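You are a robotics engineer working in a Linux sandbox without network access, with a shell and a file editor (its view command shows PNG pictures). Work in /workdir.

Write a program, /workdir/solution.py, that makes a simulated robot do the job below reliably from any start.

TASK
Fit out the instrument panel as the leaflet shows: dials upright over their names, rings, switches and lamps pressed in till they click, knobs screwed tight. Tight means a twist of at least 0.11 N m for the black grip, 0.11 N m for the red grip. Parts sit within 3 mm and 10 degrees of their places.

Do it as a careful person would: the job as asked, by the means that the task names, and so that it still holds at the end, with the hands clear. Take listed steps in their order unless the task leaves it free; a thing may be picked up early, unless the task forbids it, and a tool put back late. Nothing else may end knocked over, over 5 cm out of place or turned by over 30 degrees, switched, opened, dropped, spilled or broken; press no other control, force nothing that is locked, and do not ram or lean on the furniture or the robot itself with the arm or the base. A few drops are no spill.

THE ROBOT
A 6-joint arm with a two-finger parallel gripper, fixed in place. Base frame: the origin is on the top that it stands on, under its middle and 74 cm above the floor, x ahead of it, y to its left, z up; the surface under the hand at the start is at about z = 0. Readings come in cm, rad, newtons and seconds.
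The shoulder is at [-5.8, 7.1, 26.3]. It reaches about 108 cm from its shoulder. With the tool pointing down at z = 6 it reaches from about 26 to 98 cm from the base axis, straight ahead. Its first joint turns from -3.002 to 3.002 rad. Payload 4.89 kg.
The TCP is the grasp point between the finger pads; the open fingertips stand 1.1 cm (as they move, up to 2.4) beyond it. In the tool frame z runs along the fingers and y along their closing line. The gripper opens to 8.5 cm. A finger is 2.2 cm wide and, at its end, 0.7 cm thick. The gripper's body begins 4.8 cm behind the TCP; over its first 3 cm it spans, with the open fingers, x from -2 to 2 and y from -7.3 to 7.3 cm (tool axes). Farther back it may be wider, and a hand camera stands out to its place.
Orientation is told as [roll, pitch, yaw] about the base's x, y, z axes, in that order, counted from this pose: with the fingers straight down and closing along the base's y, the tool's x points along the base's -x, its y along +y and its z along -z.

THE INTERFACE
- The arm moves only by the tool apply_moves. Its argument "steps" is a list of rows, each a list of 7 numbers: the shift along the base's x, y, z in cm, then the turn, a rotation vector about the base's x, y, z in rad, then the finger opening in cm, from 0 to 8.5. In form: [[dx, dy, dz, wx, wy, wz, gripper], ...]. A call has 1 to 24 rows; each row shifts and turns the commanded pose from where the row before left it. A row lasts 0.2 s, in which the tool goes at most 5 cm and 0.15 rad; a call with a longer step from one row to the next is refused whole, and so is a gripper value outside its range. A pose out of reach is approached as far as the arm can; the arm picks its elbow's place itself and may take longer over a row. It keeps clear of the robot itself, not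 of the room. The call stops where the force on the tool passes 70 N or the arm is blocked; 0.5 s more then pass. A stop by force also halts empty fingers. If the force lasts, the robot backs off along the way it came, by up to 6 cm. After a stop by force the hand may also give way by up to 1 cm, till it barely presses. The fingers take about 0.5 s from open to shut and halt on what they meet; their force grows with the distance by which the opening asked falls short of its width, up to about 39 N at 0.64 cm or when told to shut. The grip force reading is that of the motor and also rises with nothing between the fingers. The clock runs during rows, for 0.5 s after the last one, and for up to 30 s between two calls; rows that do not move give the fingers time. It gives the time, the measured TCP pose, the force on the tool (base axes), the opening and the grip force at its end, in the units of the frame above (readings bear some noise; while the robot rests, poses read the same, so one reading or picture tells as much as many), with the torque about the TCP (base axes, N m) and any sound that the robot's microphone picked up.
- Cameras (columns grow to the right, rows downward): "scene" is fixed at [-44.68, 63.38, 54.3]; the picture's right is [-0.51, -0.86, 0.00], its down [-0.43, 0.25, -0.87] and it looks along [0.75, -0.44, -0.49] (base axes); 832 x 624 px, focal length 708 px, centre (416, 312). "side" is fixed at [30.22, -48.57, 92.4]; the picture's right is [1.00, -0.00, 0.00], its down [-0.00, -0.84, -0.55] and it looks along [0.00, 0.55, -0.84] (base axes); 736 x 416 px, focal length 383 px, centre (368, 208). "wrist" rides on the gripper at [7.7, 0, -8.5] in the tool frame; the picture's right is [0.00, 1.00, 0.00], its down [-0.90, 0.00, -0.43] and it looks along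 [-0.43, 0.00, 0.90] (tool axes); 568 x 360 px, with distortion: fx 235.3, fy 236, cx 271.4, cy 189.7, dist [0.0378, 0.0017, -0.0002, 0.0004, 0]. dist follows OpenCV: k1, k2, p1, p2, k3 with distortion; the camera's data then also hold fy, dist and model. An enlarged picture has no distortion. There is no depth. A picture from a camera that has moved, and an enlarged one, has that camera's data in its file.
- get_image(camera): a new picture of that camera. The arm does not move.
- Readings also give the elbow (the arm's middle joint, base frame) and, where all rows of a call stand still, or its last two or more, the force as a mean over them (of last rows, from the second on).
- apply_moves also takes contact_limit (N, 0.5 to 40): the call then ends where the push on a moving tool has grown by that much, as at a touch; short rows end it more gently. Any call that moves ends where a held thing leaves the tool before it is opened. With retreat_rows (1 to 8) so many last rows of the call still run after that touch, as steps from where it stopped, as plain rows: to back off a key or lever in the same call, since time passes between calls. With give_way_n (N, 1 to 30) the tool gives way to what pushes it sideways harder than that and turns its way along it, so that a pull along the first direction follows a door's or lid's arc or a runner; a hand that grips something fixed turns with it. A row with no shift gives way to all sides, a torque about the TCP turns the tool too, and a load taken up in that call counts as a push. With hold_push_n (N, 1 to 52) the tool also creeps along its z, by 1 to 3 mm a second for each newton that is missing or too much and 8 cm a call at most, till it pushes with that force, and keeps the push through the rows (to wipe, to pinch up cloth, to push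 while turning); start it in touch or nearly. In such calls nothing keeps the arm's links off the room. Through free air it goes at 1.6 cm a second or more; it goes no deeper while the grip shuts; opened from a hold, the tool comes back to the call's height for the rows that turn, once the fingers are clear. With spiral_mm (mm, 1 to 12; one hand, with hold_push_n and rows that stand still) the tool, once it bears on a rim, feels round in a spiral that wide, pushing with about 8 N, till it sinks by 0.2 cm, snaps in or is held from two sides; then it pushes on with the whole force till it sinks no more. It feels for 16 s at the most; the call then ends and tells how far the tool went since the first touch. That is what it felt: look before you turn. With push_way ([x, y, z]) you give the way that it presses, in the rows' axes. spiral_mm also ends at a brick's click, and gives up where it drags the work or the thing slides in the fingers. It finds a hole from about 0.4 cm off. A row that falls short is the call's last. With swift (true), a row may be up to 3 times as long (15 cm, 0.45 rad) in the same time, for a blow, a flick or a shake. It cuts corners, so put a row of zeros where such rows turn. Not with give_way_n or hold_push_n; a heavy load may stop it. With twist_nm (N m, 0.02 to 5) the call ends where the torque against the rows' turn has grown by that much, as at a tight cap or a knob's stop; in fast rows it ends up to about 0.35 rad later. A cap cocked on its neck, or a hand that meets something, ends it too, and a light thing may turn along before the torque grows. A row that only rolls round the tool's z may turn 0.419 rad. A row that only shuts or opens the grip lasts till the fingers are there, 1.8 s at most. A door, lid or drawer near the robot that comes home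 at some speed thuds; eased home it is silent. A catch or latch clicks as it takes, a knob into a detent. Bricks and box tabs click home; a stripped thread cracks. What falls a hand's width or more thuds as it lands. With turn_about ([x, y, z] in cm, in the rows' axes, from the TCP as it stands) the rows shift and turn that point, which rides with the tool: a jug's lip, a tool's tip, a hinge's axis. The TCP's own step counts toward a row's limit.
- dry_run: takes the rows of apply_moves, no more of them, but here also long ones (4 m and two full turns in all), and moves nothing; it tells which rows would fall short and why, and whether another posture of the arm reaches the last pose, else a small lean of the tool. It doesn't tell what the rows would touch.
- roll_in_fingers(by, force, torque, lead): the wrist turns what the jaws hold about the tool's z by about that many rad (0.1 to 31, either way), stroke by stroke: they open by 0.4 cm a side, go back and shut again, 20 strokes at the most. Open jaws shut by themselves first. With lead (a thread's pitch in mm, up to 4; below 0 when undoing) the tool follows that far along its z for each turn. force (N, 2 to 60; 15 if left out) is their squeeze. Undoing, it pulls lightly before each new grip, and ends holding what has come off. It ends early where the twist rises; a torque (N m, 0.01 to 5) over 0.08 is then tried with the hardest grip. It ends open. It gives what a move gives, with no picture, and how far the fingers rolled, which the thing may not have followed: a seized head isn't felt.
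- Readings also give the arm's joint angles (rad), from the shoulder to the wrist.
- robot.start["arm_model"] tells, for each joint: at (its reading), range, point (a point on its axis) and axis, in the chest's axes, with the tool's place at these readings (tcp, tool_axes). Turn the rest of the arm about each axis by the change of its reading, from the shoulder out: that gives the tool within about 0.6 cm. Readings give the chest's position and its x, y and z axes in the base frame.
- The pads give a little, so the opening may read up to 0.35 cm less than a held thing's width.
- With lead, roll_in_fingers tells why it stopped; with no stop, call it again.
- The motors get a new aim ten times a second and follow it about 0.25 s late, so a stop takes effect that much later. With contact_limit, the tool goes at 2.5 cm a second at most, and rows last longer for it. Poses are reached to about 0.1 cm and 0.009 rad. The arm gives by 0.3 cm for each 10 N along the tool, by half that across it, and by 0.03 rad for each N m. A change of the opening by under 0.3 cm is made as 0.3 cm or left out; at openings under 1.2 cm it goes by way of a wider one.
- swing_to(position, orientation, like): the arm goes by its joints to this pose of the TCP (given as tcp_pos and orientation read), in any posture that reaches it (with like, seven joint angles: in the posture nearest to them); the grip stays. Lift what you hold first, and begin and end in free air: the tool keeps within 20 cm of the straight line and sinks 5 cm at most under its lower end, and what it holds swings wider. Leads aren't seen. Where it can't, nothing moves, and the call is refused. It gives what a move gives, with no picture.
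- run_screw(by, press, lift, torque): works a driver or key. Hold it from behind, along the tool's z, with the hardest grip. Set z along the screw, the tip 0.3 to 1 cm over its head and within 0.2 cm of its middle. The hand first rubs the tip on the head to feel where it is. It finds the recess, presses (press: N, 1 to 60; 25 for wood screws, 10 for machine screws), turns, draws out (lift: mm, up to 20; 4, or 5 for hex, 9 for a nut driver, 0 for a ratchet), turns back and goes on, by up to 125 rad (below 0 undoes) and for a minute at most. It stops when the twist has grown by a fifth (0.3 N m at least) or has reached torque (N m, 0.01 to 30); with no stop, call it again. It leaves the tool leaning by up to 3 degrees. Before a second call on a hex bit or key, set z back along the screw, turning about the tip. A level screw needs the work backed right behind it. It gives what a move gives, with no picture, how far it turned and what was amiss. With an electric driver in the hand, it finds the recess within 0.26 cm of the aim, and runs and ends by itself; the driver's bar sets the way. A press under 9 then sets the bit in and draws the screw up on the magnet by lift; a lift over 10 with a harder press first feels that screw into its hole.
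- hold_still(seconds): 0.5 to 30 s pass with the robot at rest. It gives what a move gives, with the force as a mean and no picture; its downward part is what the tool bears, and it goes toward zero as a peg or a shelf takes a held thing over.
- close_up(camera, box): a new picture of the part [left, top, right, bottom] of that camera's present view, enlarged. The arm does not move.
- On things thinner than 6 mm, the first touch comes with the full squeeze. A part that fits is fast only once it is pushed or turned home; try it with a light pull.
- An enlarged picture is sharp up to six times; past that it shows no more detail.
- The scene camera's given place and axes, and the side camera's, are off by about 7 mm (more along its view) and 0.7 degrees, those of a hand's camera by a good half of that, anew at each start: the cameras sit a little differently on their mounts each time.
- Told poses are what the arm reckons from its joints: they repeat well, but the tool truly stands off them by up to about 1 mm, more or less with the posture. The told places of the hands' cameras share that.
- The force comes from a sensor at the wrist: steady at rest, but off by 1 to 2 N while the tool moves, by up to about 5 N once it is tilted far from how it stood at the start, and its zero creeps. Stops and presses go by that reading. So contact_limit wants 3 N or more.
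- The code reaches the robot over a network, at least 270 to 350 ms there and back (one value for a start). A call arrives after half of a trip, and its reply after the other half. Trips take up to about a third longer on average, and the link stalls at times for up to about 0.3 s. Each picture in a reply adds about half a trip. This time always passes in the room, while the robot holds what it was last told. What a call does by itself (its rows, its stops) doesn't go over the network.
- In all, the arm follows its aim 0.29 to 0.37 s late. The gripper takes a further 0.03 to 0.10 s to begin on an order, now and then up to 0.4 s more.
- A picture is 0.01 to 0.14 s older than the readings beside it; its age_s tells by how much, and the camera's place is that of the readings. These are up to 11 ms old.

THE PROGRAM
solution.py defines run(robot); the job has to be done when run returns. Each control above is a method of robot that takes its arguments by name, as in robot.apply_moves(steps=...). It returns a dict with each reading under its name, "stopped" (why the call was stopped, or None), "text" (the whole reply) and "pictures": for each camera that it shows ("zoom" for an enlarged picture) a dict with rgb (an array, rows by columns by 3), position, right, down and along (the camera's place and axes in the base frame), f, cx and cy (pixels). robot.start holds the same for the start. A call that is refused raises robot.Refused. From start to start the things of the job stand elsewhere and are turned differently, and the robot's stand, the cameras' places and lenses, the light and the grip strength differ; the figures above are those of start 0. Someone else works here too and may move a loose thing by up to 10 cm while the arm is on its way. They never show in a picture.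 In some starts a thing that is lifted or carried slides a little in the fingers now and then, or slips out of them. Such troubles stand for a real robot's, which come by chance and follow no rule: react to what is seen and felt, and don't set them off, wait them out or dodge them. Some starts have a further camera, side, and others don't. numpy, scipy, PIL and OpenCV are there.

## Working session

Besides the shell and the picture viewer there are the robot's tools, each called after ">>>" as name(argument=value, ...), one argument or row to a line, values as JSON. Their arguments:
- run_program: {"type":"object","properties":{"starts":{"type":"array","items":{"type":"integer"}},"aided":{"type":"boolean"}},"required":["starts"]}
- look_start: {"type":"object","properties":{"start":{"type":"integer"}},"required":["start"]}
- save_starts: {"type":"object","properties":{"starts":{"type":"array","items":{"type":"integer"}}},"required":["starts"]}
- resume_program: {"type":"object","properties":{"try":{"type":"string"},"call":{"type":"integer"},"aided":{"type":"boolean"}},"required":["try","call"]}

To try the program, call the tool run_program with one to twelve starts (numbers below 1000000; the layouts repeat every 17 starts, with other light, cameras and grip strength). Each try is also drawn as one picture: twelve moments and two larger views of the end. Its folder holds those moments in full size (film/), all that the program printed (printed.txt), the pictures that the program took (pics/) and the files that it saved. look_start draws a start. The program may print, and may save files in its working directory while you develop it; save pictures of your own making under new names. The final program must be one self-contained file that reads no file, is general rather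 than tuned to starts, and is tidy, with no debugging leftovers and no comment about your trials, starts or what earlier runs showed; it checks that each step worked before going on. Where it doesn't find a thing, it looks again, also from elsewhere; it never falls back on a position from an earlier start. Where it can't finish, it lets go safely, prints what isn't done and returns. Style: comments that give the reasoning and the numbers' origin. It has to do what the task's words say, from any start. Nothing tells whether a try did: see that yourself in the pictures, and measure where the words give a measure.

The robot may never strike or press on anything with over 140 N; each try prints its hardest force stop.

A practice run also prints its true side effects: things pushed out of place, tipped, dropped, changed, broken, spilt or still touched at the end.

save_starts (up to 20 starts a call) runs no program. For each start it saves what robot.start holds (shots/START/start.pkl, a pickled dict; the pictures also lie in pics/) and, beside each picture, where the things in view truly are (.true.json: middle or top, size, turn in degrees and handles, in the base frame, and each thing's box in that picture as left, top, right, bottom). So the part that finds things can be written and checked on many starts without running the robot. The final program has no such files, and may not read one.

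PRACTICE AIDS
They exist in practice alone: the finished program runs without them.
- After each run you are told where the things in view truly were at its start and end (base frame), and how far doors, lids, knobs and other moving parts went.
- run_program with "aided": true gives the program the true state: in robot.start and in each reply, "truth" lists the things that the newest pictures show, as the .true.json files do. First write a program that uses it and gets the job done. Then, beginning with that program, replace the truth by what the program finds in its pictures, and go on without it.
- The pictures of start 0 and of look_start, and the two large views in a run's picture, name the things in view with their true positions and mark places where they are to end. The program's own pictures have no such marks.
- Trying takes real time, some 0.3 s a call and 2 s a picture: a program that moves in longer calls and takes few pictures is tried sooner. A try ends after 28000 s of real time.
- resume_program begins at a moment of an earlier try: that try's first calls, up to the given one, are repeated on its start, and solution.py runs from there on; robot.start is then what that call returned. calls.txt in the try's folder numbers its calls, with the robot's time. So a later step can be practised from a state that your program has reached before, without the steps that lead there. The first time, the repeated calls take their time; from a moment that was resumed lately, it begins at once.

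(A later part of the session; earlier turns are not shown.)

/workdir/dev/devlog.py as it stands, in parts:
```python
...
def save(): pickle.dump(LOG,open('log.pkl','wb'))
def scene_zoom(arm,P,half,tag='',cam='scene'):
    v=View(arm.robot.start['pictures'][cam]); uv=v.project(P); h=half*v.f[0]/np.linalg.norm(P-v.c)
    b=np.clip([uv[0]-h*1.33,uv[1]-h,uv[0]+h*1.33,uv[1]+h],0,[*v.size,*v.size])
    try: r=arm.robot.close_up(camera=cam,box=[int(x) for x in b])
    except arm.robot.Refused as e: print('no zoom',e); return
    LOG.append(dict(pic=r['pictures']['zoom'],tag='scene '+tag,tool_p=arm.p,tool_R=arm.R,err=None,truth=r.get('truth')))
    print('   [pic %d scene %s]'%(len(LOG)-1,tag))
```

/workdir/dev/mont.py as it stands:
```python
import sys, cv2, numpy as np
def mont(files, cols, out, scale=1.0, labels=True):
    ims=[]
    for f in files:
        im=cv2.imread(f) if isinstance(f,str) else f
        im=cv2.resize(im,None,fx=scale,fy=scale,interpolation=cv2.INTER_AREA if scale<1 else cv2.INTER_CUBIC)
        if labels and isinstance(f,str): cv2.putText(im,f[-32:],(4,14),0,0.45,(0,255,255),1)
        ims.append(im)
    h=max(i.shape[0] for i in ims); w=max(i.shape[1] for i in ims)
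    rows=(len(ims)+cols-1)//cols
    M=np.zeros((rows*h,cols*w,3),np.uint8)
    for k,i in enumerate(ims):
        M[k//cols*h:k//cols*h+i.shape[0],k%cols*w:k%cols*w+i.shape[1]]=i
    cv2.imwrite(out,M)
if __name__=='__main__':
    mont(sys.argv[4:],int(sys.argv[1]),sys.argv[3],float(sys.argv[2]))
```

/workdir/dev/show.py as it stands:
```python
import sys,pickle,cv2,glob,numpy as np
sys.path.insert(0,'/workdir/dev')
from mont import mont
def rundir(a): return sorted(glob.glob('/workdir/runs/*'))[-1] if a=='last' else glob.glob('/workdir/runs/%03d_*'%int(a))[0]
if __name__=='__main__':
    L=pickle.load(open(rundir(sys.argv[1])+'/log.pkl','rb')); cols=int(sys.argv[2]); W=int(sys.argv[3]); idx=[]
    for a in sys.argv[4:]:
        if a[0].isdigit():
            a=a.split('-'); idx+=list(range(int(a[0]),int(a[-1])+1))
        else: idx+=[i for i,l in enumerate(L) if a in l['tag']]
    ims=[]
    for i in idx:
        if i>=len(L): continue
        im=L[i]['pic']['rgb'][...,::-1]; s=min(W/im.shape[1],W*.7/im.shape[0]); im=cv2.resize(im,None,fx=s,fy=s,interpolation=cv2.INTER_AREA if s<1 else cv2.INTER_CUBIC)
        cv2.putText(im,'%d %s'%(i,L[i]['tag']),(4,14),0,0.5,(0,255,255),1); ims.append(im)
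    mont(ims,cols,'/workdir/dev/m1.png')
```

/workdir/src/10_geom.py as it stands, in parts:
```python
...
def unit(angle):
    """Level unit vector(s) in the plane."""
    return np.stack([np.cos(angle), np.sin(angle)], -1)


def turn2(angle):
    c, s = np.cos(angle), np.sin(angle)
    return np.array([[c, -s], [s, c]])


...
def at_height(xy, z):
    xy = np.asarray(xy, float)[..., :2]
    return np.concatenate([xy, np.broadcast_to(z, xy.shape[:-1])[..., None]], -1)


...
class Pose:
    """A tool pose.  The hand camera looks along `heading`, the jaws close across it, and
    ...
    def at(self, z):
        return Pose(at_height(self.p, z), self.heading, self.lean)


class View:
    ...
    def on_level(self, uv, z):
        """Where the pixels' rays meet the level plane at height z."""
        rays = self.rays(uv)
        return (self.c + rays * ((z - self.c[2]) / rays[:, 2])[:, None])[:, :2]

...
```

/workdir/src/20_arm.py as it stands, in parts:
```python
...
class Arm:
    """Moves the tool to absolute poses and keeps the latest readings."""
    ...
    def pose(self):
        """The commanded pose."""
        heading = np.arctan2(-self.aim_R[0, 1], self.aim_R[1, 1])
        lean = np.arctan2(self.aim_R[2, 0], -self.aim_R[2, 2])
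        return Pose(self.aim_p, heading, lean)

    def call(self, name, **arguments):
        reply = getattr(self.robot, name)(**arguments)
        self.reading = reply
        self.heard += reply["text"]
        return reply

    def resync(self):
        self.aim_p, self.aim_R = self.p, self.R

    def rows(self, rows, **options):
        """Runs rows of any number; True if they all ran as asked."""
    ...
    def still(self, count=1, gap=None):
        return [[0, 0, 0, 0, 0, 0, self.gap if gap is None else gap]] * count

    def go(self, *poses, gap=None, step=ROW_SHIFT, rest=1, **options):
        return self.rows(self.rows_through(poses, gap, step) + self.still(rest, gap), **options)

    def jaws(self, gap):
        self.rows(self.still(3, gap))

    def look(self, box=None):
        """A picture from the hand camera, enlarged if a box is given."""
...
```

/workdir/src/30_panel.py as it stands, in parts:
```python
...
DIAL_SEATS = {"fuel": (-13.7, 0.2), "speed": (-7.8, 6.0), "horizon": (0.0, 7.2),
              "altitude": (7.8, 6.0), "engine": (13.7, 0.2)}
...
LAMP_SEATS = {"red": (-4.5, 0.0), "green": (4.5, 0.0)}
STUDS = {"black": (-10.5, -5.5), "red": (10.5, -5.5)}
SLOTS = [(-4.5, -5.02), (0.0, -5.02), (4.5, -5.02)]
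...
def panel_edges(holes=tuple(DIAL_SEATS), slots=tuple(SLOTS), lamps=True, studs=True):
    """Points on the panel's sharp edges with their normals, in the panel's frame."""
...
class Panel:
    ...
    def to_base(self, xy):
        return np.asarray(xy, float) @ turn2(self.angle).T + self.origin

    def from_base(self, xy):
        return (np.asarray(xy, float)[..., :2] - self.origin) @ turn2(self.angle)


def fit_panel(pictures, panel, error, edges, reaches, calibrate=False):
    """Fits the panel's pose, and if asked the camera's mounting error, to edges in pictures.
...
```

View /workdir/dev/m1.png

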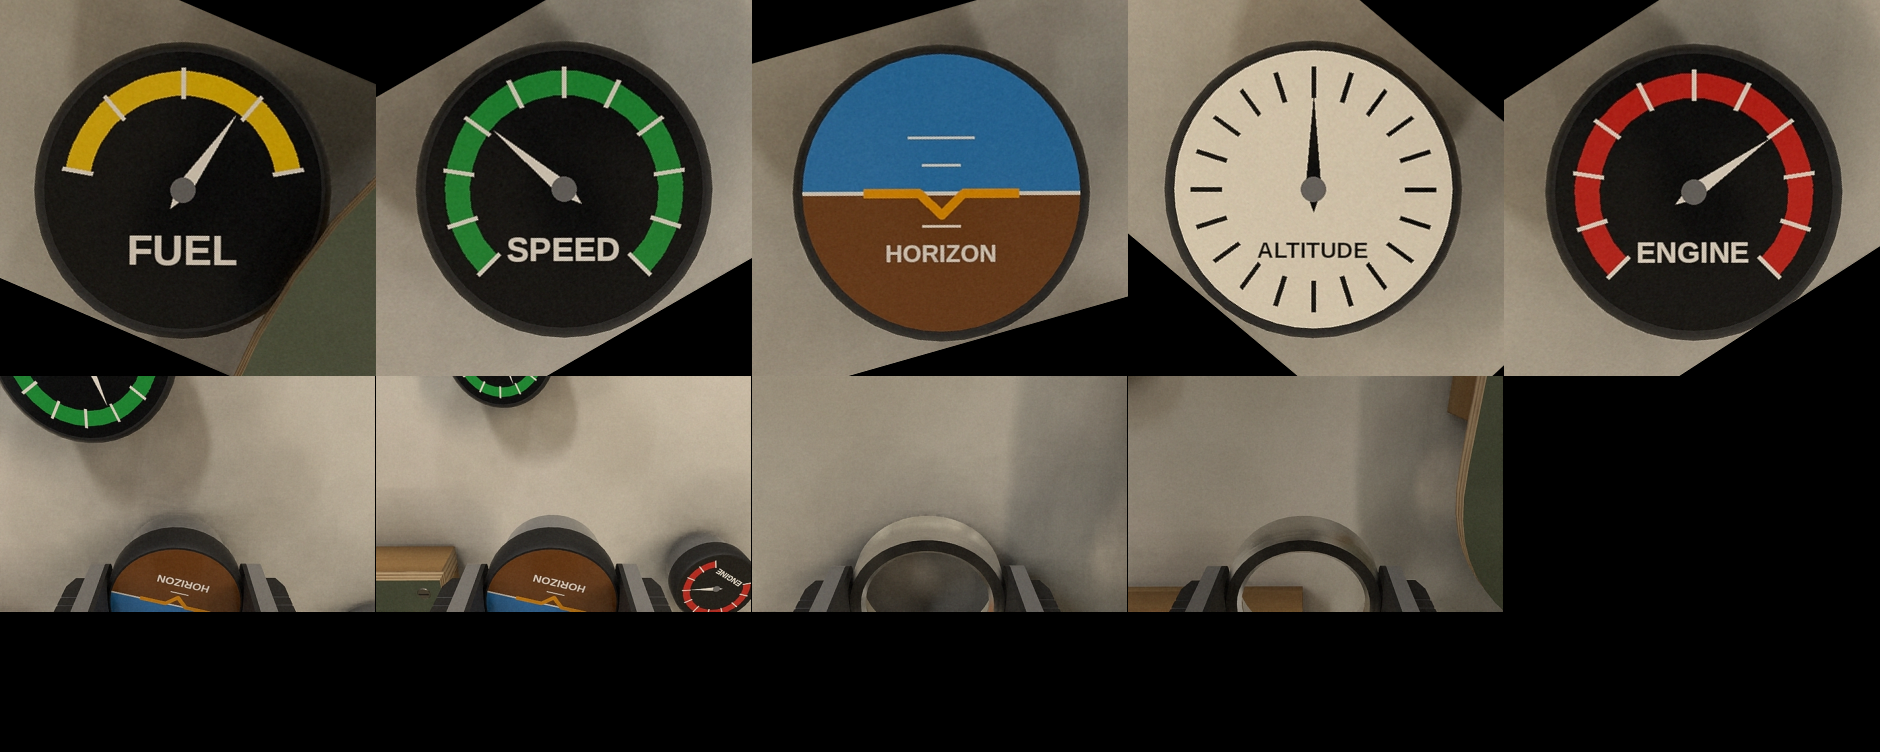

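View /workdir/dev/m2.png

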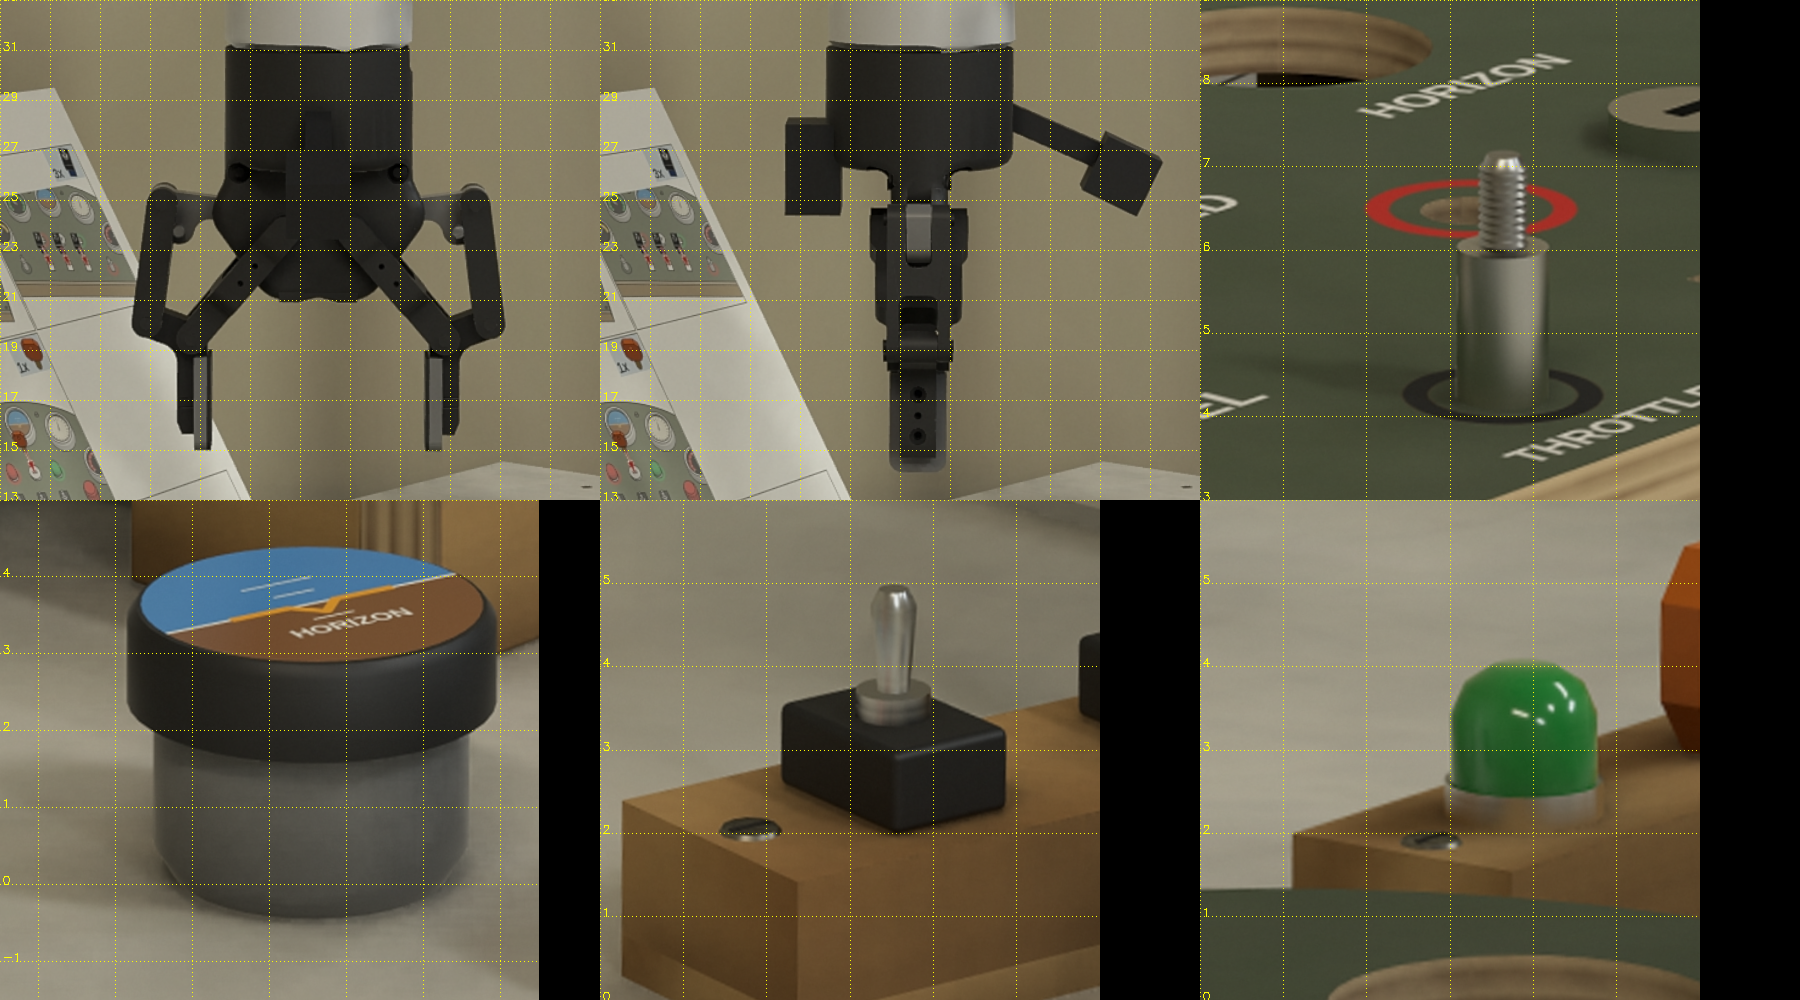

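```bash
cd /workdir; cat > dev/exp2.py <<'E'
def run(robot):
    try: body(robot)
    finally: save()
def body(robot):
    arm=Arm(robot); K=arm.kin
    T=robot.start['truth']; key=[t for t in T if t['name']=='starter key'][0]
    a=np.radians(key['yaw']); P=Panel(np.array(key['centre'][:2])-turn2(a)@[32,10],a); up=a+np.pi/2
    pics=[]
    for xy,z,h in (((0,2),18,0),((-7,0),15,1.57),((-7,0),15,0.7),((7,0),15,-0.7),((7,0),15,-1.57),((0,0),20,-2.4)):
        arm.go(Pose(at_height(P.to_base(xy),z),up+h),rest=2)
        if abs(h)!=0.7: pics.append(arm.look([100,0,460,228],'cal').picture)
    P,arm.camera_error,q=fit_panel(pics,P,np.zeros(6),panel_edges(),(0.6,0.4,0.25,0.15),True)
    print('panel',P.origin,P.angle,arm.camera_error,q)
    arm.go(Pose(at_height(P.origin,16),up))
    HB=[172,185,372,312]
    def pick(name,c,h,g,z):
        print('=====',name)
        arm.go(arm.pose.at(14)); arm.go(Pose(at_height(c,14),h),gap=g)
        arm.go(Pose(at_height(c,z),h),step=2); arm.jaws(0); arm.look(HB,'held '+name)
        arm.go(Pose(at_height(c,z+3),h),step=0.7); arm.go(arm.pose.at(13))
        scene_zoom(arm,arm.p-[0,0,2.5],3,name)
    def place(name,xy,h,z,g,press=True):
        c=P.to_base(xy)
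        arm.go(Pose(at_height(c,13),h)); arm.go(Pose(at_height(c,z+2.7),h),rest=2); arm.look(HB,'over '+name)
        arm.go(Pose(at_height(c,z-0.3),h),step=0.2,contact_limit=5,rest=0)
        if press:
            for f in (10,20,30,40):
                arm.heard=''; arm.rows(arm.still(8),hold_push_n=f)
                if 'click' in arm.heard: break
        arm.look(HB,'placed '+name)
        if g:
            arm.jaws(g); arm.go(arm.pose.at(13)); scene_zoom(arm,at_height(c,5),3,name)
    def get(name,k=lambda t:t['centre'][0]):
        t=max([t for t in T if t['name']==name],key=k); return np.array(t['centre'][:2]),np.radians(t['yaw'])
    c,y=get('horizon gauge'); pick('gauge',c,y+np.pi/2,6.2,4.39); place('gauge',DIAL_SEATS['horizon'],up,6.29,5.6,False)
    c,y=get('bezel ring'); pick('ring',c,up,7,2.3); place('ring',DIAL_SEATS['horizon'],up,6.3,6.4)
    c,y=get('toggle',lambda t:t['centre'][1]); pick('toggle',c,up,3,4.55); place('toggle',SLOTS[0],up,6.55,2.6)
    c,y=get('green lens'); pick('lens',c,up,3,4.85); place('lens',LAMP_SEATS['green'],up,6.85,2.6)
    c,y=get('starter key'); pick('key',c,up-np.pi/2,2,5.15); place('key',(0,0),up-np.pi/2,7.55,1.6,False)
    arm.go(arm.pose.at(14)); arm.go(Pose(at_height(P.to_base([-42,3]),18),up),gap=8.5,rest=2)
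    v=arm.look(None,'knob'); f=v.smooth; m=((f[...,0]>2*f[...,1])&(f[...,0]>70)).astype(np.uint8)
    n,lab,st,ce=cv2.connectedComponentsWithStats(cv2.erode(m,np.ones((5,5)))); k=1+st[1:,4].argmax(); c=v.on_level(ce[k:k+1],1.2)[0]
    arm.go(Pose(at_height(c+7.6*unit(up),9),up),rest=2); v=arm.look([220,30,330,124],'knob')
    f=v.smooth; m=((f[...,0]>1.8*f[...,1])&(f[...,0]>40)).astype(np.uint8)
    n,lab,st,ce=cv2.connectedComponentsWithStats(m); k=1+st[1:,4].argmax(); c=v.on_level(ce[k:k+1],1.4)[0]; print('knob',c,P.from_base(c))
    scene_zoom(arm,at_height(c,1),2.5,'knob')
    pick('knob',c,up,4.2,2.6)
    c=P.to_base(STUDS['red']); h=up
    arm.go(Pose(at_height(c,13),h)); arm.go(Pose(at_height(c,10.3),h),rest=2); arm.look(HB,'over knob')
    arm.go(Pose(at_height(c,8),h),step=0.15,contact_limit=4,rest=0)
    scene_zoom(arm,at_height(c,7),3,'knob on')
    for i in range(5):
        r=arm.call('roll_in_fingers',by=12,force=15,torque=0.14,lead=1.0); arm.resync()
        scene_zoom(arm,at_height(c,7),3,'knob on')
        if r['stopped']: break
    arm.gap=4; arm.jaws(4); arm.go(arm.pose.at(16))
E
cat src/10_geom.py src/20_arm.py src/30_panel.py dev/devlog.py dev/exp2.py > solution.py
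```

```text
(no output)
```

>>> run_program(
  starts=[14],
  aided=true,
)

```text
start 14: the program ran to its end; ended at 400 s after 132 calls; force stops 2, the hardest at 115 N; side effects: none; picture: runs/009_start14/film.png
truly, at the start (base frame, cm): fuel gauge middle [36.1, 49.9, 1.7], turned -67.0 degrees; speed gauge middle [14.2, 52.0, 1.7], turned -120.0 degrees; horizon gauge middle [22.2, 54.3, 1.7], turned -106.0 degrees; altitude gauge middle [35.5, 64.8, 1.7], turned -50.0 degrees; engine gauge middle [26.6, 63.5, 1.7], turned -123.0 degrees; starter key middle [43.5, -2.0, 2.6], turned -90.0 degrees; bezel ring middle [22.7, 8.0, 0.8], turned -71.0 degrees; bezel ring middle [17.4, -5.6, 0.8], turned -81.0 degrees; bezel ring middle [33.3, -18.1, 0.8], turned -91.0 degrees; bezel ring middle [36.7, 5.3, 0.8], turned -87.0 degrees; bezel ring middle [27.4, -5.0, 0.8], turned -81.0 degrees; toggle middle [43.5, 66.5, 2.6], turned -90.0 degrees; toggle middle [43.5, 62.0, 2.6], turned -90.0 degrees; toggle middle [43.5, 57.5, 2.6], turned -90.0 degrees; red lens middle [43.5, -6.5, 2.4], turned -90.0 degrees; green lens middle [43.5, 2.5, 2.4], turned -90.0 degrees
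truly, at the end (base frame, cm): fuel gauge middle [36.1, 49.9, 1.7], turned -67.0 degrees; speed gauge middle [14.2, 52.0, 1.7], turned -120.0 degrees; horizon gauge middle [40.7, 30.0, 3.5], turned -90.0 degrees; altitude gauge middle [35.5, 64.8, 1.7], turned -50.0 degrees; engine gauge middle [26.6, 63.5, 1.7], turned -123.0 degrees; starter key middle [33.5, 30.0, 4.9], turned -90.0 degrees; bezel ring middle [22.7, 8.0, 0.8], turned -71.0 degrees; bezel ring middle [17.4, -5.6, 0.8], turned -81.0 degrees; bezel ring middle [33.3, -18.1, 0.8], turned -91.0 degrees; bezel ring middle [40.7, 30.0, 4.9], turned -86.0 degrees; bezel ring middle [27.4, -5.0, 0.8], turned -81.0 degrees; toggle middle [28.5, 34.5, 4.5], turned -90.0 degrees; toggle middle [43.5, 62.0, 2.6], turned -90.0 degrees; toggle middle [43.5, 57.5, 2.6], turned -90.0 degrees; red lens middle [43.5, -6.5, 2.4], turned -90.0 degrees; green lens middle [33.5, 25.5, 4.3], turned -91.0 degrees
2, -0.004, -0.002] F [0.4, -0.4, 0.0] T [0.07, 0.06, 0.0] gap 2.57 39.6 
    >> stops so far: 2, the hardest at 115 N
apply t 213.4 p [40.6, 75.62, 12.91] o [-0.002, -0.004, -0.002] F [-0.6, -0.4, 0.2] T [0.07, -0.09, 0.01] gap 2.57 39.5 
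    >> stops so far: 2, the hardest at 115 N
   [pic 33 scene knob]
apply t 217.8 p [27.83, 19.71, 12.81] o [-0.002, -0.004, -0.002] F [-0.2, 0.2, -0.2] T [-0.01, -0.02, 0.01] gap 2.57 38.9 
    >> stops so far: 2, the hardest at 115 N
apply t 219.4 p [27.89, 19.61, 10.19] o [-0.002, -0.004, -0.002] F [1.13, 0.51, 0.47] T [-0.12, 0.15, 0.01] gap 2.57 38.2 
    >> stops so far: 2, the hardest at 115 N
   [pic 34 over knob]
apply t 222.4 p [27.89, 19.61, 9.34] o [-0.002, -0.004, -0.002] F [0.4, 0.6, 1.2] T [-0.08, 0.05, 0.01] gap 2.57 38.7 {'contact_limit': 4}
    >> stops so far: 2, the hardest at 115 N
    >> stopped in row 9: the force on the tool changed by as much as was asked
   [pic 35 scene knob on]
roll_ t 275.1 p [27.98, 19.53, 9.19] o [-0.005, -0.007, 0.564] F [0.2, -0.44, -0.58] T [0.05, 0.01, 0.01] gap 3.82 0.1 {'by': 12, 'force': 15, 'torque': 0.14, 'lead': 1.0}
    >> stops so far: 2, the hardest at 115 N
    >> fingers rolled: 12.008
    >> strokes: 6
   [pic 36 scene knob on]
roll_ t 318.2 p [27.97, 19.48, 9.09] o [-0.005, 0.0, -2.011] F [0.91, -0.26, 0.03] T [0.02, 0.09, 0.02] gap 3.86 0.0 {'by': 12, 'force': 15, 'torque': 0.14, 'lead': 1.0}
    >> stops so far: 2, the hardest at 115 N
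    >> fingers rolled: 12.008
    >> strokes: 5
   [pic 37 scene knob on]
roll_ t 370.3 p [28.0, 19.48, 8.95] o [-0.01, 0.012, -1.445] F [0.91, -0.38, -0.16] T [0.09, 0.14, 0.01] gap 3.86 0.1 {'by': 12, 'force': 15, 'torque': 0.14, 'lead': 1.0}
    >> stops so far: 2, the hardest at 115 N
    >> fingers rolled: 12.008
    >> strokes: 5
   [pic 38 scene knob on]
roll_ t 396.3 p [27.98, 19.47, 8.84] o [0.0, 0.014, -1.272] F [0.97, -0.25, 0.14] T [0.05, 0.17, 0.01] gap 3.86 0.0 {'by': 12, 'force': 15, 'torque': 0.14, 'lead': 1.0}
    >> stops so far: 2, the hardest at 115 N
    >> fingers rolled: 3.002
    >> strokes: 3
    >> stopped: the twist at the wrist rose to the torque asked for
   [pic 39 scene knob on]
apply t 398.4 p [27.98, 19.47, 8.85] o [0.0, 0.014, -1.272] F [1.01, -0.27, 0.17] T [0.01, 0.18, 0.01] gap 3.86 0.1 
    >> stops so far: 2, the hardest at 115 N
apply t 400.1 p [27.91, 19.49, 15.99] o [0.0, 0.014, -1.272] F [0.3, 0.0, -0.7] T [0.02, 0.04, 0.0] gap 3.86 0.1 
    >> stops so far: 2, the hardest at 115 N
```

```bash
cd /workdir; D=$(ls -d runs/* | tail -1); echo $D; grep -E "=====|>>|contact_limit|hold_push|roll|knob \[|Error" $D/printed.txt | sed 's/ o \[[^]]*\]//' | cut -c1-330; python3 dev/show.py last 5 380 scene over
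```

```text
runs/009_start14
===== gauge
apply t 46.8 p [40.67, 30.02, 6.22] F [-0.1, 0.1, 1.3] T [0.02, -0.06, 0.03] gap 4.8 38.6 {'contact_limit': 5}
    >> stopped in row 15: the force on the tool changed by as much as was asked
===== ring
apply t 72.8 p [40.64, 30.04, 6.45] F [0.7, 0.2, 0.4] T [-0.06, 0.01, 0.0] gap 5.54 38.4 {'contact_limit': 5}
    >> stopped in row 15: the force on the tool changed by as much as was asked
apply t 75.4 p [40.68, 30.06, 6.44] F [-0.7, -0.55, 9.25] T [-0.13, 0.06, 0.01] gap 5.54 39.0 {'hold_push_n': 10}
apply t 78.0 p [40.72, 30.04, 6.4] F [-2.74, -2.08, 18.79] T [-0.1, 0.14, 0.01] gap 5.54 39.0 {'hold_push_n': 20}
apply t 80.7 p [40.76, 30.06, 6.08] F [-2.51, -3.15, 26.04] T [-0.13, 0.08, 0.01] gap 5.54 38.3 {'hold_push_n': 30}
apply t 83.3 p [40.79, 30.07, 6.02] F [-4.75, -4.79, 38.15] T [-0.18, 0.2, 0.0] gap 5.54 39.0 {'hold_push_n': 40}
===== toggle
apply t 109.0 p [28.36, 34.58, 7.57] F [1.5, -0.4, -0.5] T [0.03, -0.04, -0.01] gap 1.68 38.8 {'contact_limit': 5}
    >> stopped in row 4: the force on the tool changed by as much as was asked
apply t 111.6 p [28.41, 34.51, 6.45] F [2.29, -1.9, 4.42] T [0.02, -0.07, 0.0] gap 1.68 38.6 {'hold_push_n': 10}
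    >> heard: snap
apply t 114.2 p [28.4, 34.51, 6.45] F [1.75, -3.85, 18.21] T [-0.05, 0.01, 0.01] gap 1.68 38.8 {'hold_push_n': 20}
apply t 116.9 p [28.4, 34.51, 6.45] F [-0.26, -5.41, 28.76] T [-0.09, 0.04, 0.01] gap 1.68 38.7 {'hold_push_n': 30}
apply t 119.5 p [28.4, 34.51, 6.44] F [-2.16, -7.07, 38.68] T [-0.1, 0.03, 0.04] gap 1.68 39.1 {'hold_push_n': 40}
===== lens
    >> stops so far: 1, the hardest at 92 N
    >> stopped in row 6: the force on the tool passed its limit at 92 N (the readings are from after the stop); the commanded pose is now the measured one
    >> stops so far: 1, the hardest at 92 N
    >> stops so far: 1, the hardest at 92 N
    >> stops so far: 1, the hardest at 92 N
    >> stops so far: 1, the hardest at 92 N
    >> stops so far: 1, the hardest at 92 N
apply t 148.4 p [33.47, 25.52, 6.91] F [-0.1, 0.0, 0.6] T [0.03, 0.08, 0.01] gap 1.87 38.7 {'contact_limit': 5}
    >> stops so far: 1, the hardest at 92 N
    >> stopped in row 16: the force on the tool changed by as much as was asked
apply t 151.0 p [33.46, 25.53, 6.53] F [-5.5, -0.21, 7.11] T [0.0, 0.14, 0.01] gap 1.87 39.5 {'hold_push_n': 10}
    >> stops so far: 1, the hardest at 92 N
apply t 153.6 p [33.46, 25.54, 6.52] F [-8.35, -1.36, 18.4] T [0.0, 0.16, 0.01] gap 1.87 38.6 {'hold_push_n': 20}
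    >> stops so far: 1, the hardest at 92 N
apply t 156.2 p [33.39, 25.52, 6.41] F [-11.76, -2.42, 27.76] T [-0.07, 0.09, 0.03] gap 1.87 38.7 {'hold_push_n': 30}
    >> heard: snap
    >> stops so far: 1, the hardest at 92 N
apply t 158.9 p [33.4, 25.52, 6.4] F [-13.96, -3.49, 38.81] T [-0.12, 0.17, 0.03] gap 1.87 39.2 {'hold_push_n': 40}
    >> stops so far: 1, the hardest at 92 N
    >> stops so far: 1, the hardest at 92 N
    >> stops so far: 1, the hardest at 92 N
===== key
    >> stops so far: 1, the hardest at 92 N
    >> stops so far: 1, the hardest at 92 N
    >> stops so far: 2, the hardest at 115 N
    >> stopped in row 6: the force on the tool passed its limit at 115 N (the readings are from after the stop); the commanded pose is now the measured one
    >> stops so far: 2, the hardest at 115 N
    >> stops so far: 2, the hardest at 115 N
    >> stops so far: 2, the hardest at 115 N
    >> stops so far: 2, the hardest at 115 N
    >> stops so far: 2, the hardest at 115 N
apply t 187.3 p [33.47, 30.07, 7.18] F [0.5, -0.4, 1.4] T [0.0, 0.06, 0.02] gap 0.59 37.0 {'contact_limit': 5}
    >> stops so far: 2, the hardest at 115 N
    >> stops so far: 2, the hardest at 115 N
    >> stops so far: 2, the hardest at 115 N
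    >> stops so far: 2, the hardest at 115 N
    >> stops so far: 2, the hardest at 115 N
    >> stops so far: 2, the hardest at 115 N
knob [40.7208077  75.61599115] [-45.54638659   7.34072946]
===== knob
    >> stops so far: 2, the hardest at 115 N
    >> stops so far: 2, the hardest at 115 N
    >> stops so far: 2, the hardest at 115 N
    >> stops so far: 2, the hardest at 115 N
    >> stops so far: 2, the hardest at 115 N
    >> stops so far: 2, the hardest at 115 N
    >> stops so far: 2, the hardest at 115 N
    >> stops so far: 2, the hardest at 115 N
apply t 222.4 p [27.89, 19.61, 9.34] F [0.4, 0.6, 1.2] T [-0.08, 0.05, 0.01] gap 2.57 38.7 {'contact_limit': 4}
    >> stops so far: 2, the hardest at 115 N
    >> stopped in row 9: the force on the tool changed by as much as was asked
roll_ t 275.1 p [27.98, 19.53, 9.19] F [0.2, -0.44, -0.58] T [0.05, 0.01, 0.01] gap 3.82 0.1 {'by': 12, 'force': 15, 'torque': 0.14, 'lead': 1.0}
    >> stops so far: 2, the hardest at 115 N
    >> fingers rolled: 12.008
    >> strokes: 6
roll_ t 318.2 p [27.97, 19.48, 9.09] F [0.91, -0.26, 0.03] T [0.02, 0.09, 0.02] gap 3.86 0.0 {'by': 12, 'force': 15, 'torque': 0.14, 'lead': 1.0}
    >> stops so far: 2, the hardest at 115 N
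    >> fingers rolled: 12.008
    >> strokes: 5
roll_ t 370.3 p [28.0, 19.48, 8.95] F [0.91, -0.38, -0.16] T [0.09, 0.14, 0.01] gap 3.86 0.1 {'by': 12, 'force': 15, 'torque': 0.14, 'lead': 1.0}
    >> stops so far: 2, the hardest at 115 N
    >> fingers rolled: 12.008
    >> strokes: 5
roll_ t 396.3 p [27.98, 19.47, 8.84] F [0.97, -0.25, 0.14] T [0.05, 0.17, 0.01] gap 3.86 0.0 {'by': 12, 'force': 15, 'torque': 0.14, 'lead': 1.0}
    >> stops so far: 2, the hardest at 115 N
    >> fingers rolled: 3.002
    >> strokes: 3
    >> stopped: the twist at the wrist rose to the torque asked for
    >> stops so far: 2, the hardest at 115 N
    >> stops so far: 2, the hardest at 115 N
```

View /workdir/dev/m1.png

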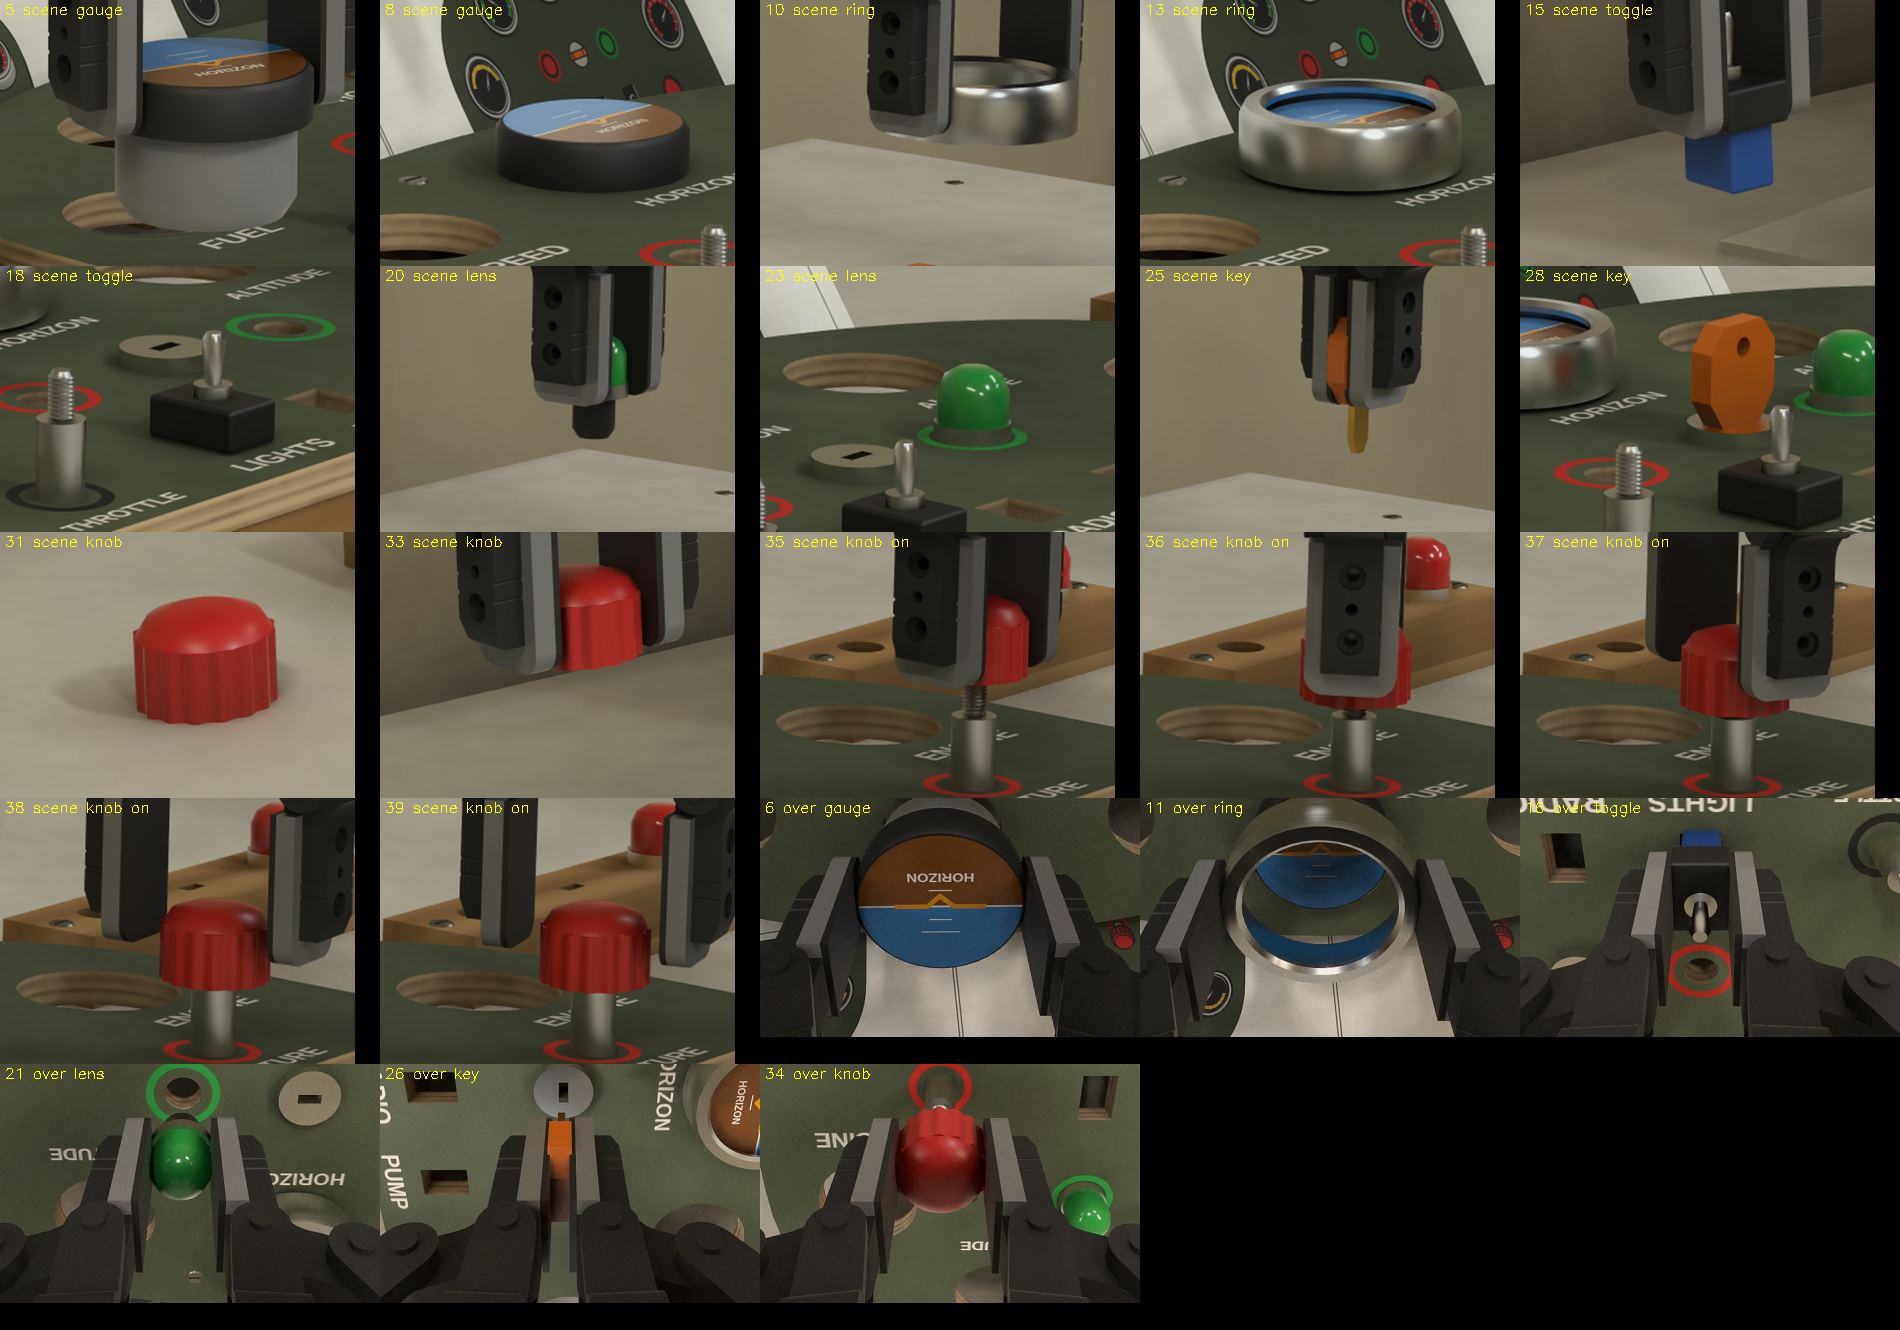

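```bash
cd /workdir; grep -A12 "===== knob" runs/009_start14/printed.txt | grep -v stops | cut -c1-150 | head -8; cat > dev/exp3.py <<'E'
def run(robot):
    print(list(robot.start))
    class A(Arm):
        def __init__(s,robot):
            s.robot,s.reading=robot,robot.start; s.gap=3.86; s.resync(); s.heard=''
    arm=A(robot)
    c=np.array([40.68,30.03])
    arm.go(Pose(at_height(c,12),0),gap=4.2); arm.go(Pose(at_height(c,8.6),0),rest=2)
    arm.go(Pose(at_height(c,7),0),step=0.15,contact_limit=4,rest=0)
    for f in (15,25,30,35,40,45,50):
        arm.heard=''; arm.rows(arm.still(6),hold_push_n=f)
        if 'snap' in arm.heard: break
    arm.rows([[0,0,2,0,0,0,4.2]]*3); arm.rows(arm.still(2)); arm.resync()
    c=np.array([27.98,19.5])
    arm.go(Pose(at_height(c,13),0),gap=3.6); arm.go(Pose(at_height(c,8.3),0),rest=2)
    arm.jaws(0)
    for tw in (0.08,0.12,0.16,0.2,0.25,0.3,0.4,0.5,0.7):
        arm.rows([[0,0,0,0,0,-0.03,0]]*15,twist_nm=tw)
        arm.rows(arm.still(3))
        arm.jaws(3.4); arm.resync(); arm.go(Pose(at_height(c,8.3),0),rest=2); arm.jaws(0)
    arm.jaws(3.6); arm.rows([[0,0,2,0,0,0,3.6]]*3)
E
cat src/10_geom.py src/20_arm.py src/30_panel.py dev/devlog.py dev/exp3.py > solution.py; tail -2 runs/009_start14/calls.txt
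```

```text
===== knob
apply t 202.5 p [48.1, 75.66, 13.85] o [-0.002, -0.004, 0.0] F [0.2, -0.1, -0.3] T [0.01, 0.02, -0.01] gap 8.5 0.0 
apply t 204.1 p [40.6, 75.62, 13.9] o [-0.002, -0.004, -0.002] F [1.1, 0.5, 0.0] T [-0.06, 0.16, 0.01] gap 4.21 0.0 
apply t 206.5 p [40.63, 75.63, 2.47] o [-0.002, -0.004, -0.002] F [1.0, -0.4, 0.7] T [0.06, 0.14, 0.02] gap 4.21 0.0 
apply t 209.1 p [40.63, 75.64, 2.49] o [-0.002, -0.004, -0.002] F [0.65, -0.17, 1.01] T [0.06, 0.09, 0.02] gap 2.57 38.9 
   [pic 32 held knob]
apply t 211.8 p [40.62, 75.64, 5.52] o [-0.002, -0.004, -0.002] F [0.4, -0.4, 0.0] T [0.07, 0.06, 0.0] gap 2.57 39.6 
apply t 213.4 p [40.6, 75.62, 12.91] o [-0.002, -0.004, -0.002] F [-0.6, -0.4, 0.2] T [0.07, -0.09, 0.01] gap 2.57 39.5 
131 398.4 s apply_moves
132 400.1 s apply_moves
```

>>> resume_program(
  try="009_start14",
  call=132,
  aided=true,
)

```text
start 14: the program ran to its end; ended at 508 s after 57 calls; force stops 2, the hardest at 115 N; side effects: none; picture: runs/010_start14/film.png
truly, at the start (base frame, cm): fuel gauge middle [36.1, 49.9, 1.7], turned -67.0 degrees; speed gauge middle [14.2, 52.0, 1.7], turned -120.0 degrees; horizon gauge middle [22.2, 54.3, 1.7], turned -106.0 degrees; altitude gauge middle [35.5, 64.8, 1.7], turned -50.0 degrees; engine gauge middle [26.6, 63.5, 1.7], turned -123.0 degrees; starter key middle [43.5, -2.0, 2.6], turned -90.0 degrees; bezel ring middle [22.7, 8.0, 0.8], turned -71.0 degrees; bezel ring middle [17.4, -5.6, 0.8], turned -81.0 degrees; bezel ring middle [33.3, -18.1, 0.8], turned -91.0 degrees; bezel ring middle [36.7, 5.3, 0.8], turned -87.0 degrees; bezel ring middle [27.4, -5.0, 0.8], turned -81.0 degrees; toggle middle [43.5, 66.5, 2.6], turned -90.0 degrees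; toggle middle [43.5, 62.0, 2.6], turned -90.0 degrees; toggle middle [43.5, 57.5, 2.6], turned -90.0 degrees; red lens middle [43.5, -6.5, 2.4], turned -90.0 degrees; green lens middle [43.5, 2.5, 2.4], turned -90.0 degrees
truly, at the end (base frame, cm): fuel gauge middle [36.1, 49.9, 1.7], turned -67.0 degrees; speed gauge middle [14.2, 52.0, 1.7], turned -120.0 degrees; horizon gauge middle [40.7, 30.0, 3.5], turned -90.0 degrees; altitude gauge middle [35.5, 64.8, 1.7], turned -50.0 degrees; engine gauge middle [26.6, 63.5, 1.7], turned -123.0 degrees; starter key middle [33.5, 30.0, 4.9], turned -90.0 degrees; bezel ring middle [22.7, 8.0, 0.8], turned -71.0 degrees; bezel ring middle [17.4, -5.6, 0.8], turned -81.0 degrees; bezel ring middle [33.3, -18.1, 0.8], turned -91.0 degrees; bezel ring middle [40.7, 30.0, 4.8], turned -86.0 degrees; bezel ring middle [27.4, -5.0, 0.8], turned -81.0 degrees; toggle middle [28.5, 34.5, 4.5], turned -90.0 degrees; toggle middle [43.5, 62.0, 2.6], turned -90.0 degrees; toggle middle [43.5, 57.5, 2.6], turned -90.0 degrees; red lens middle [43.5, -6.5, 2.4], turned -90.0 degrees; green lens middle [33.5, 25.5, 4.3], turned -91.0 degrees
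s so far: 2, the hardest at 115 N
apply t 476.7 p [27.99, 19.51, 8.29] o [0.004, 0.004, -0.019] F [0.98, -0.38, 1.14] T [0.05, 0.13, 0.02] gap 3.39 0.0 
    >> stops so far: 2, the hardest at 115 N
apply t 478.3 p [27.97, 19.51, 8.27] o [-0.002, 0.0, 0.002] F [0.62, -0.08, 0.36] T [-0.02, 0.06, 0.02] gap 3.39 0.1 
    >> stops so far: 2, the hardest at 115 N
apply t 480.1 p [27.98, 19.51, 8.29] o [-0.002, 0.0, 0.004] F [0.81, -0.02, 1.09] T [0.01, 0.1, 0.1] gap 2.61 38.7 
    >> stops so far: 2, the hardest at 115 N
apply t 485.4 p [27.95, 19.52, 8.28] o [-0.002, 0.0, -0.431] F [0.5, -0.4, 0.4] T [0.0, 0.08, 0.54] gap 2.57 38.7 {'twist_nm': 0.5}
    >> stops so far: 2, the hardest at 115 N
apply t 487.0 p [27.95, 19.53, 8.28] o [-0.003, 0.0, -0.437] F [0.69, -0.2, 0.34] T [-0.06, 0.13, 0.46] gap 2.57 38.3 
    >> stops so far: 2, the hardest at 115 N
apply t 488.8 p [27.95, 19.53, 8.27] o [-0.003, 0.0, -0.445] F [0.82, 0.13, 0.25] T [0.03, 0.1, 0.02] gap 3.47 0.1 
    >> stops so far: 2, the hardest at 115 N
apply t 491.1 p [28.01, 19.46, 8.37] o [0.0, -0.002, -0.002] F [0.11, 0.08, -0.08] T [-0.01, 0.02, 0.0] gap 3.47 0.0 
    >> stops so far: 2, the hardest at 115 N
apply t 492.9 p [28.01, 19.51, 8.38] o [0.001, -0.002, 0.002] F [0.17, 2.1, 1.27] T [0.0, 0.03, 0.14] gap 2.61 38.7 
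    >> stops so far: 2, the hardest at 115 N
apply t 497.3 p [28.03, 19.49, 8.38] o [0.0, -0.002, -0.434] F [0.5, -1.6, 0.6] T [0.1, 0.05, 0.55] gap 2.57 38.7 {'twist_nm': 0.7}
    >> stops so far: 2, the hardest at 115 N
apply t 498.9 p [28.02, 19.49, 8.38] o [0.0, -0.002, -0.44] F [0.28, -1.14, 0.94] T [0.06, 0.05, 0.36] gap 2.57 39.4 
    >> stops so far: 2, the hardest at 115 N
apply t 500.8 p [28.02, 19.49, 8.37] o [0.0, -0.003, -0.457] F [-0.08, -0.45, 0.57] T [0.04, -0.01, 0.0] gap 3.47 0.0 
    >> stops so far: 2, the hardest at 115 N
apply t 503.0 p [27.96, 19.45, 8.24] o [0.002, 0.002, 0.002] F [0.38, -0.19, 0.44] T [0.06, 0.11, 0.0] gap 3.47 0.1 
    >> stops so far: 2, the hardest at 115 N
apply t 504.8 p [27.99, 19.5, 8.25] o [0.003, 0.002, 0.004] F [0.49, 1.51, 1.07] T [0.15, 0.06, 0.05] gap 2.61 39.0 
    >> stops so far: 2, the hardest at 115 N
apply t 506.6 p [27.99, 19.5, 8.24] o [0.003, 0.002, 0.004] F [0.49, -0.08, -0.14] T [0.09, 0.05, 0.01] gap 3.59 0.0 
    >> stops so far: 2, the hardest at 115 N
apply t 508.3 p [27.97, 19.47, 14.28] o [0.005, 0.0, 0.004] F [1.3, 0.4, -0.1] T [-0.06, 0.18, 0.01] gap 3.59 0.1 
    >> stops so far: 2, the hardest at 115 N
```

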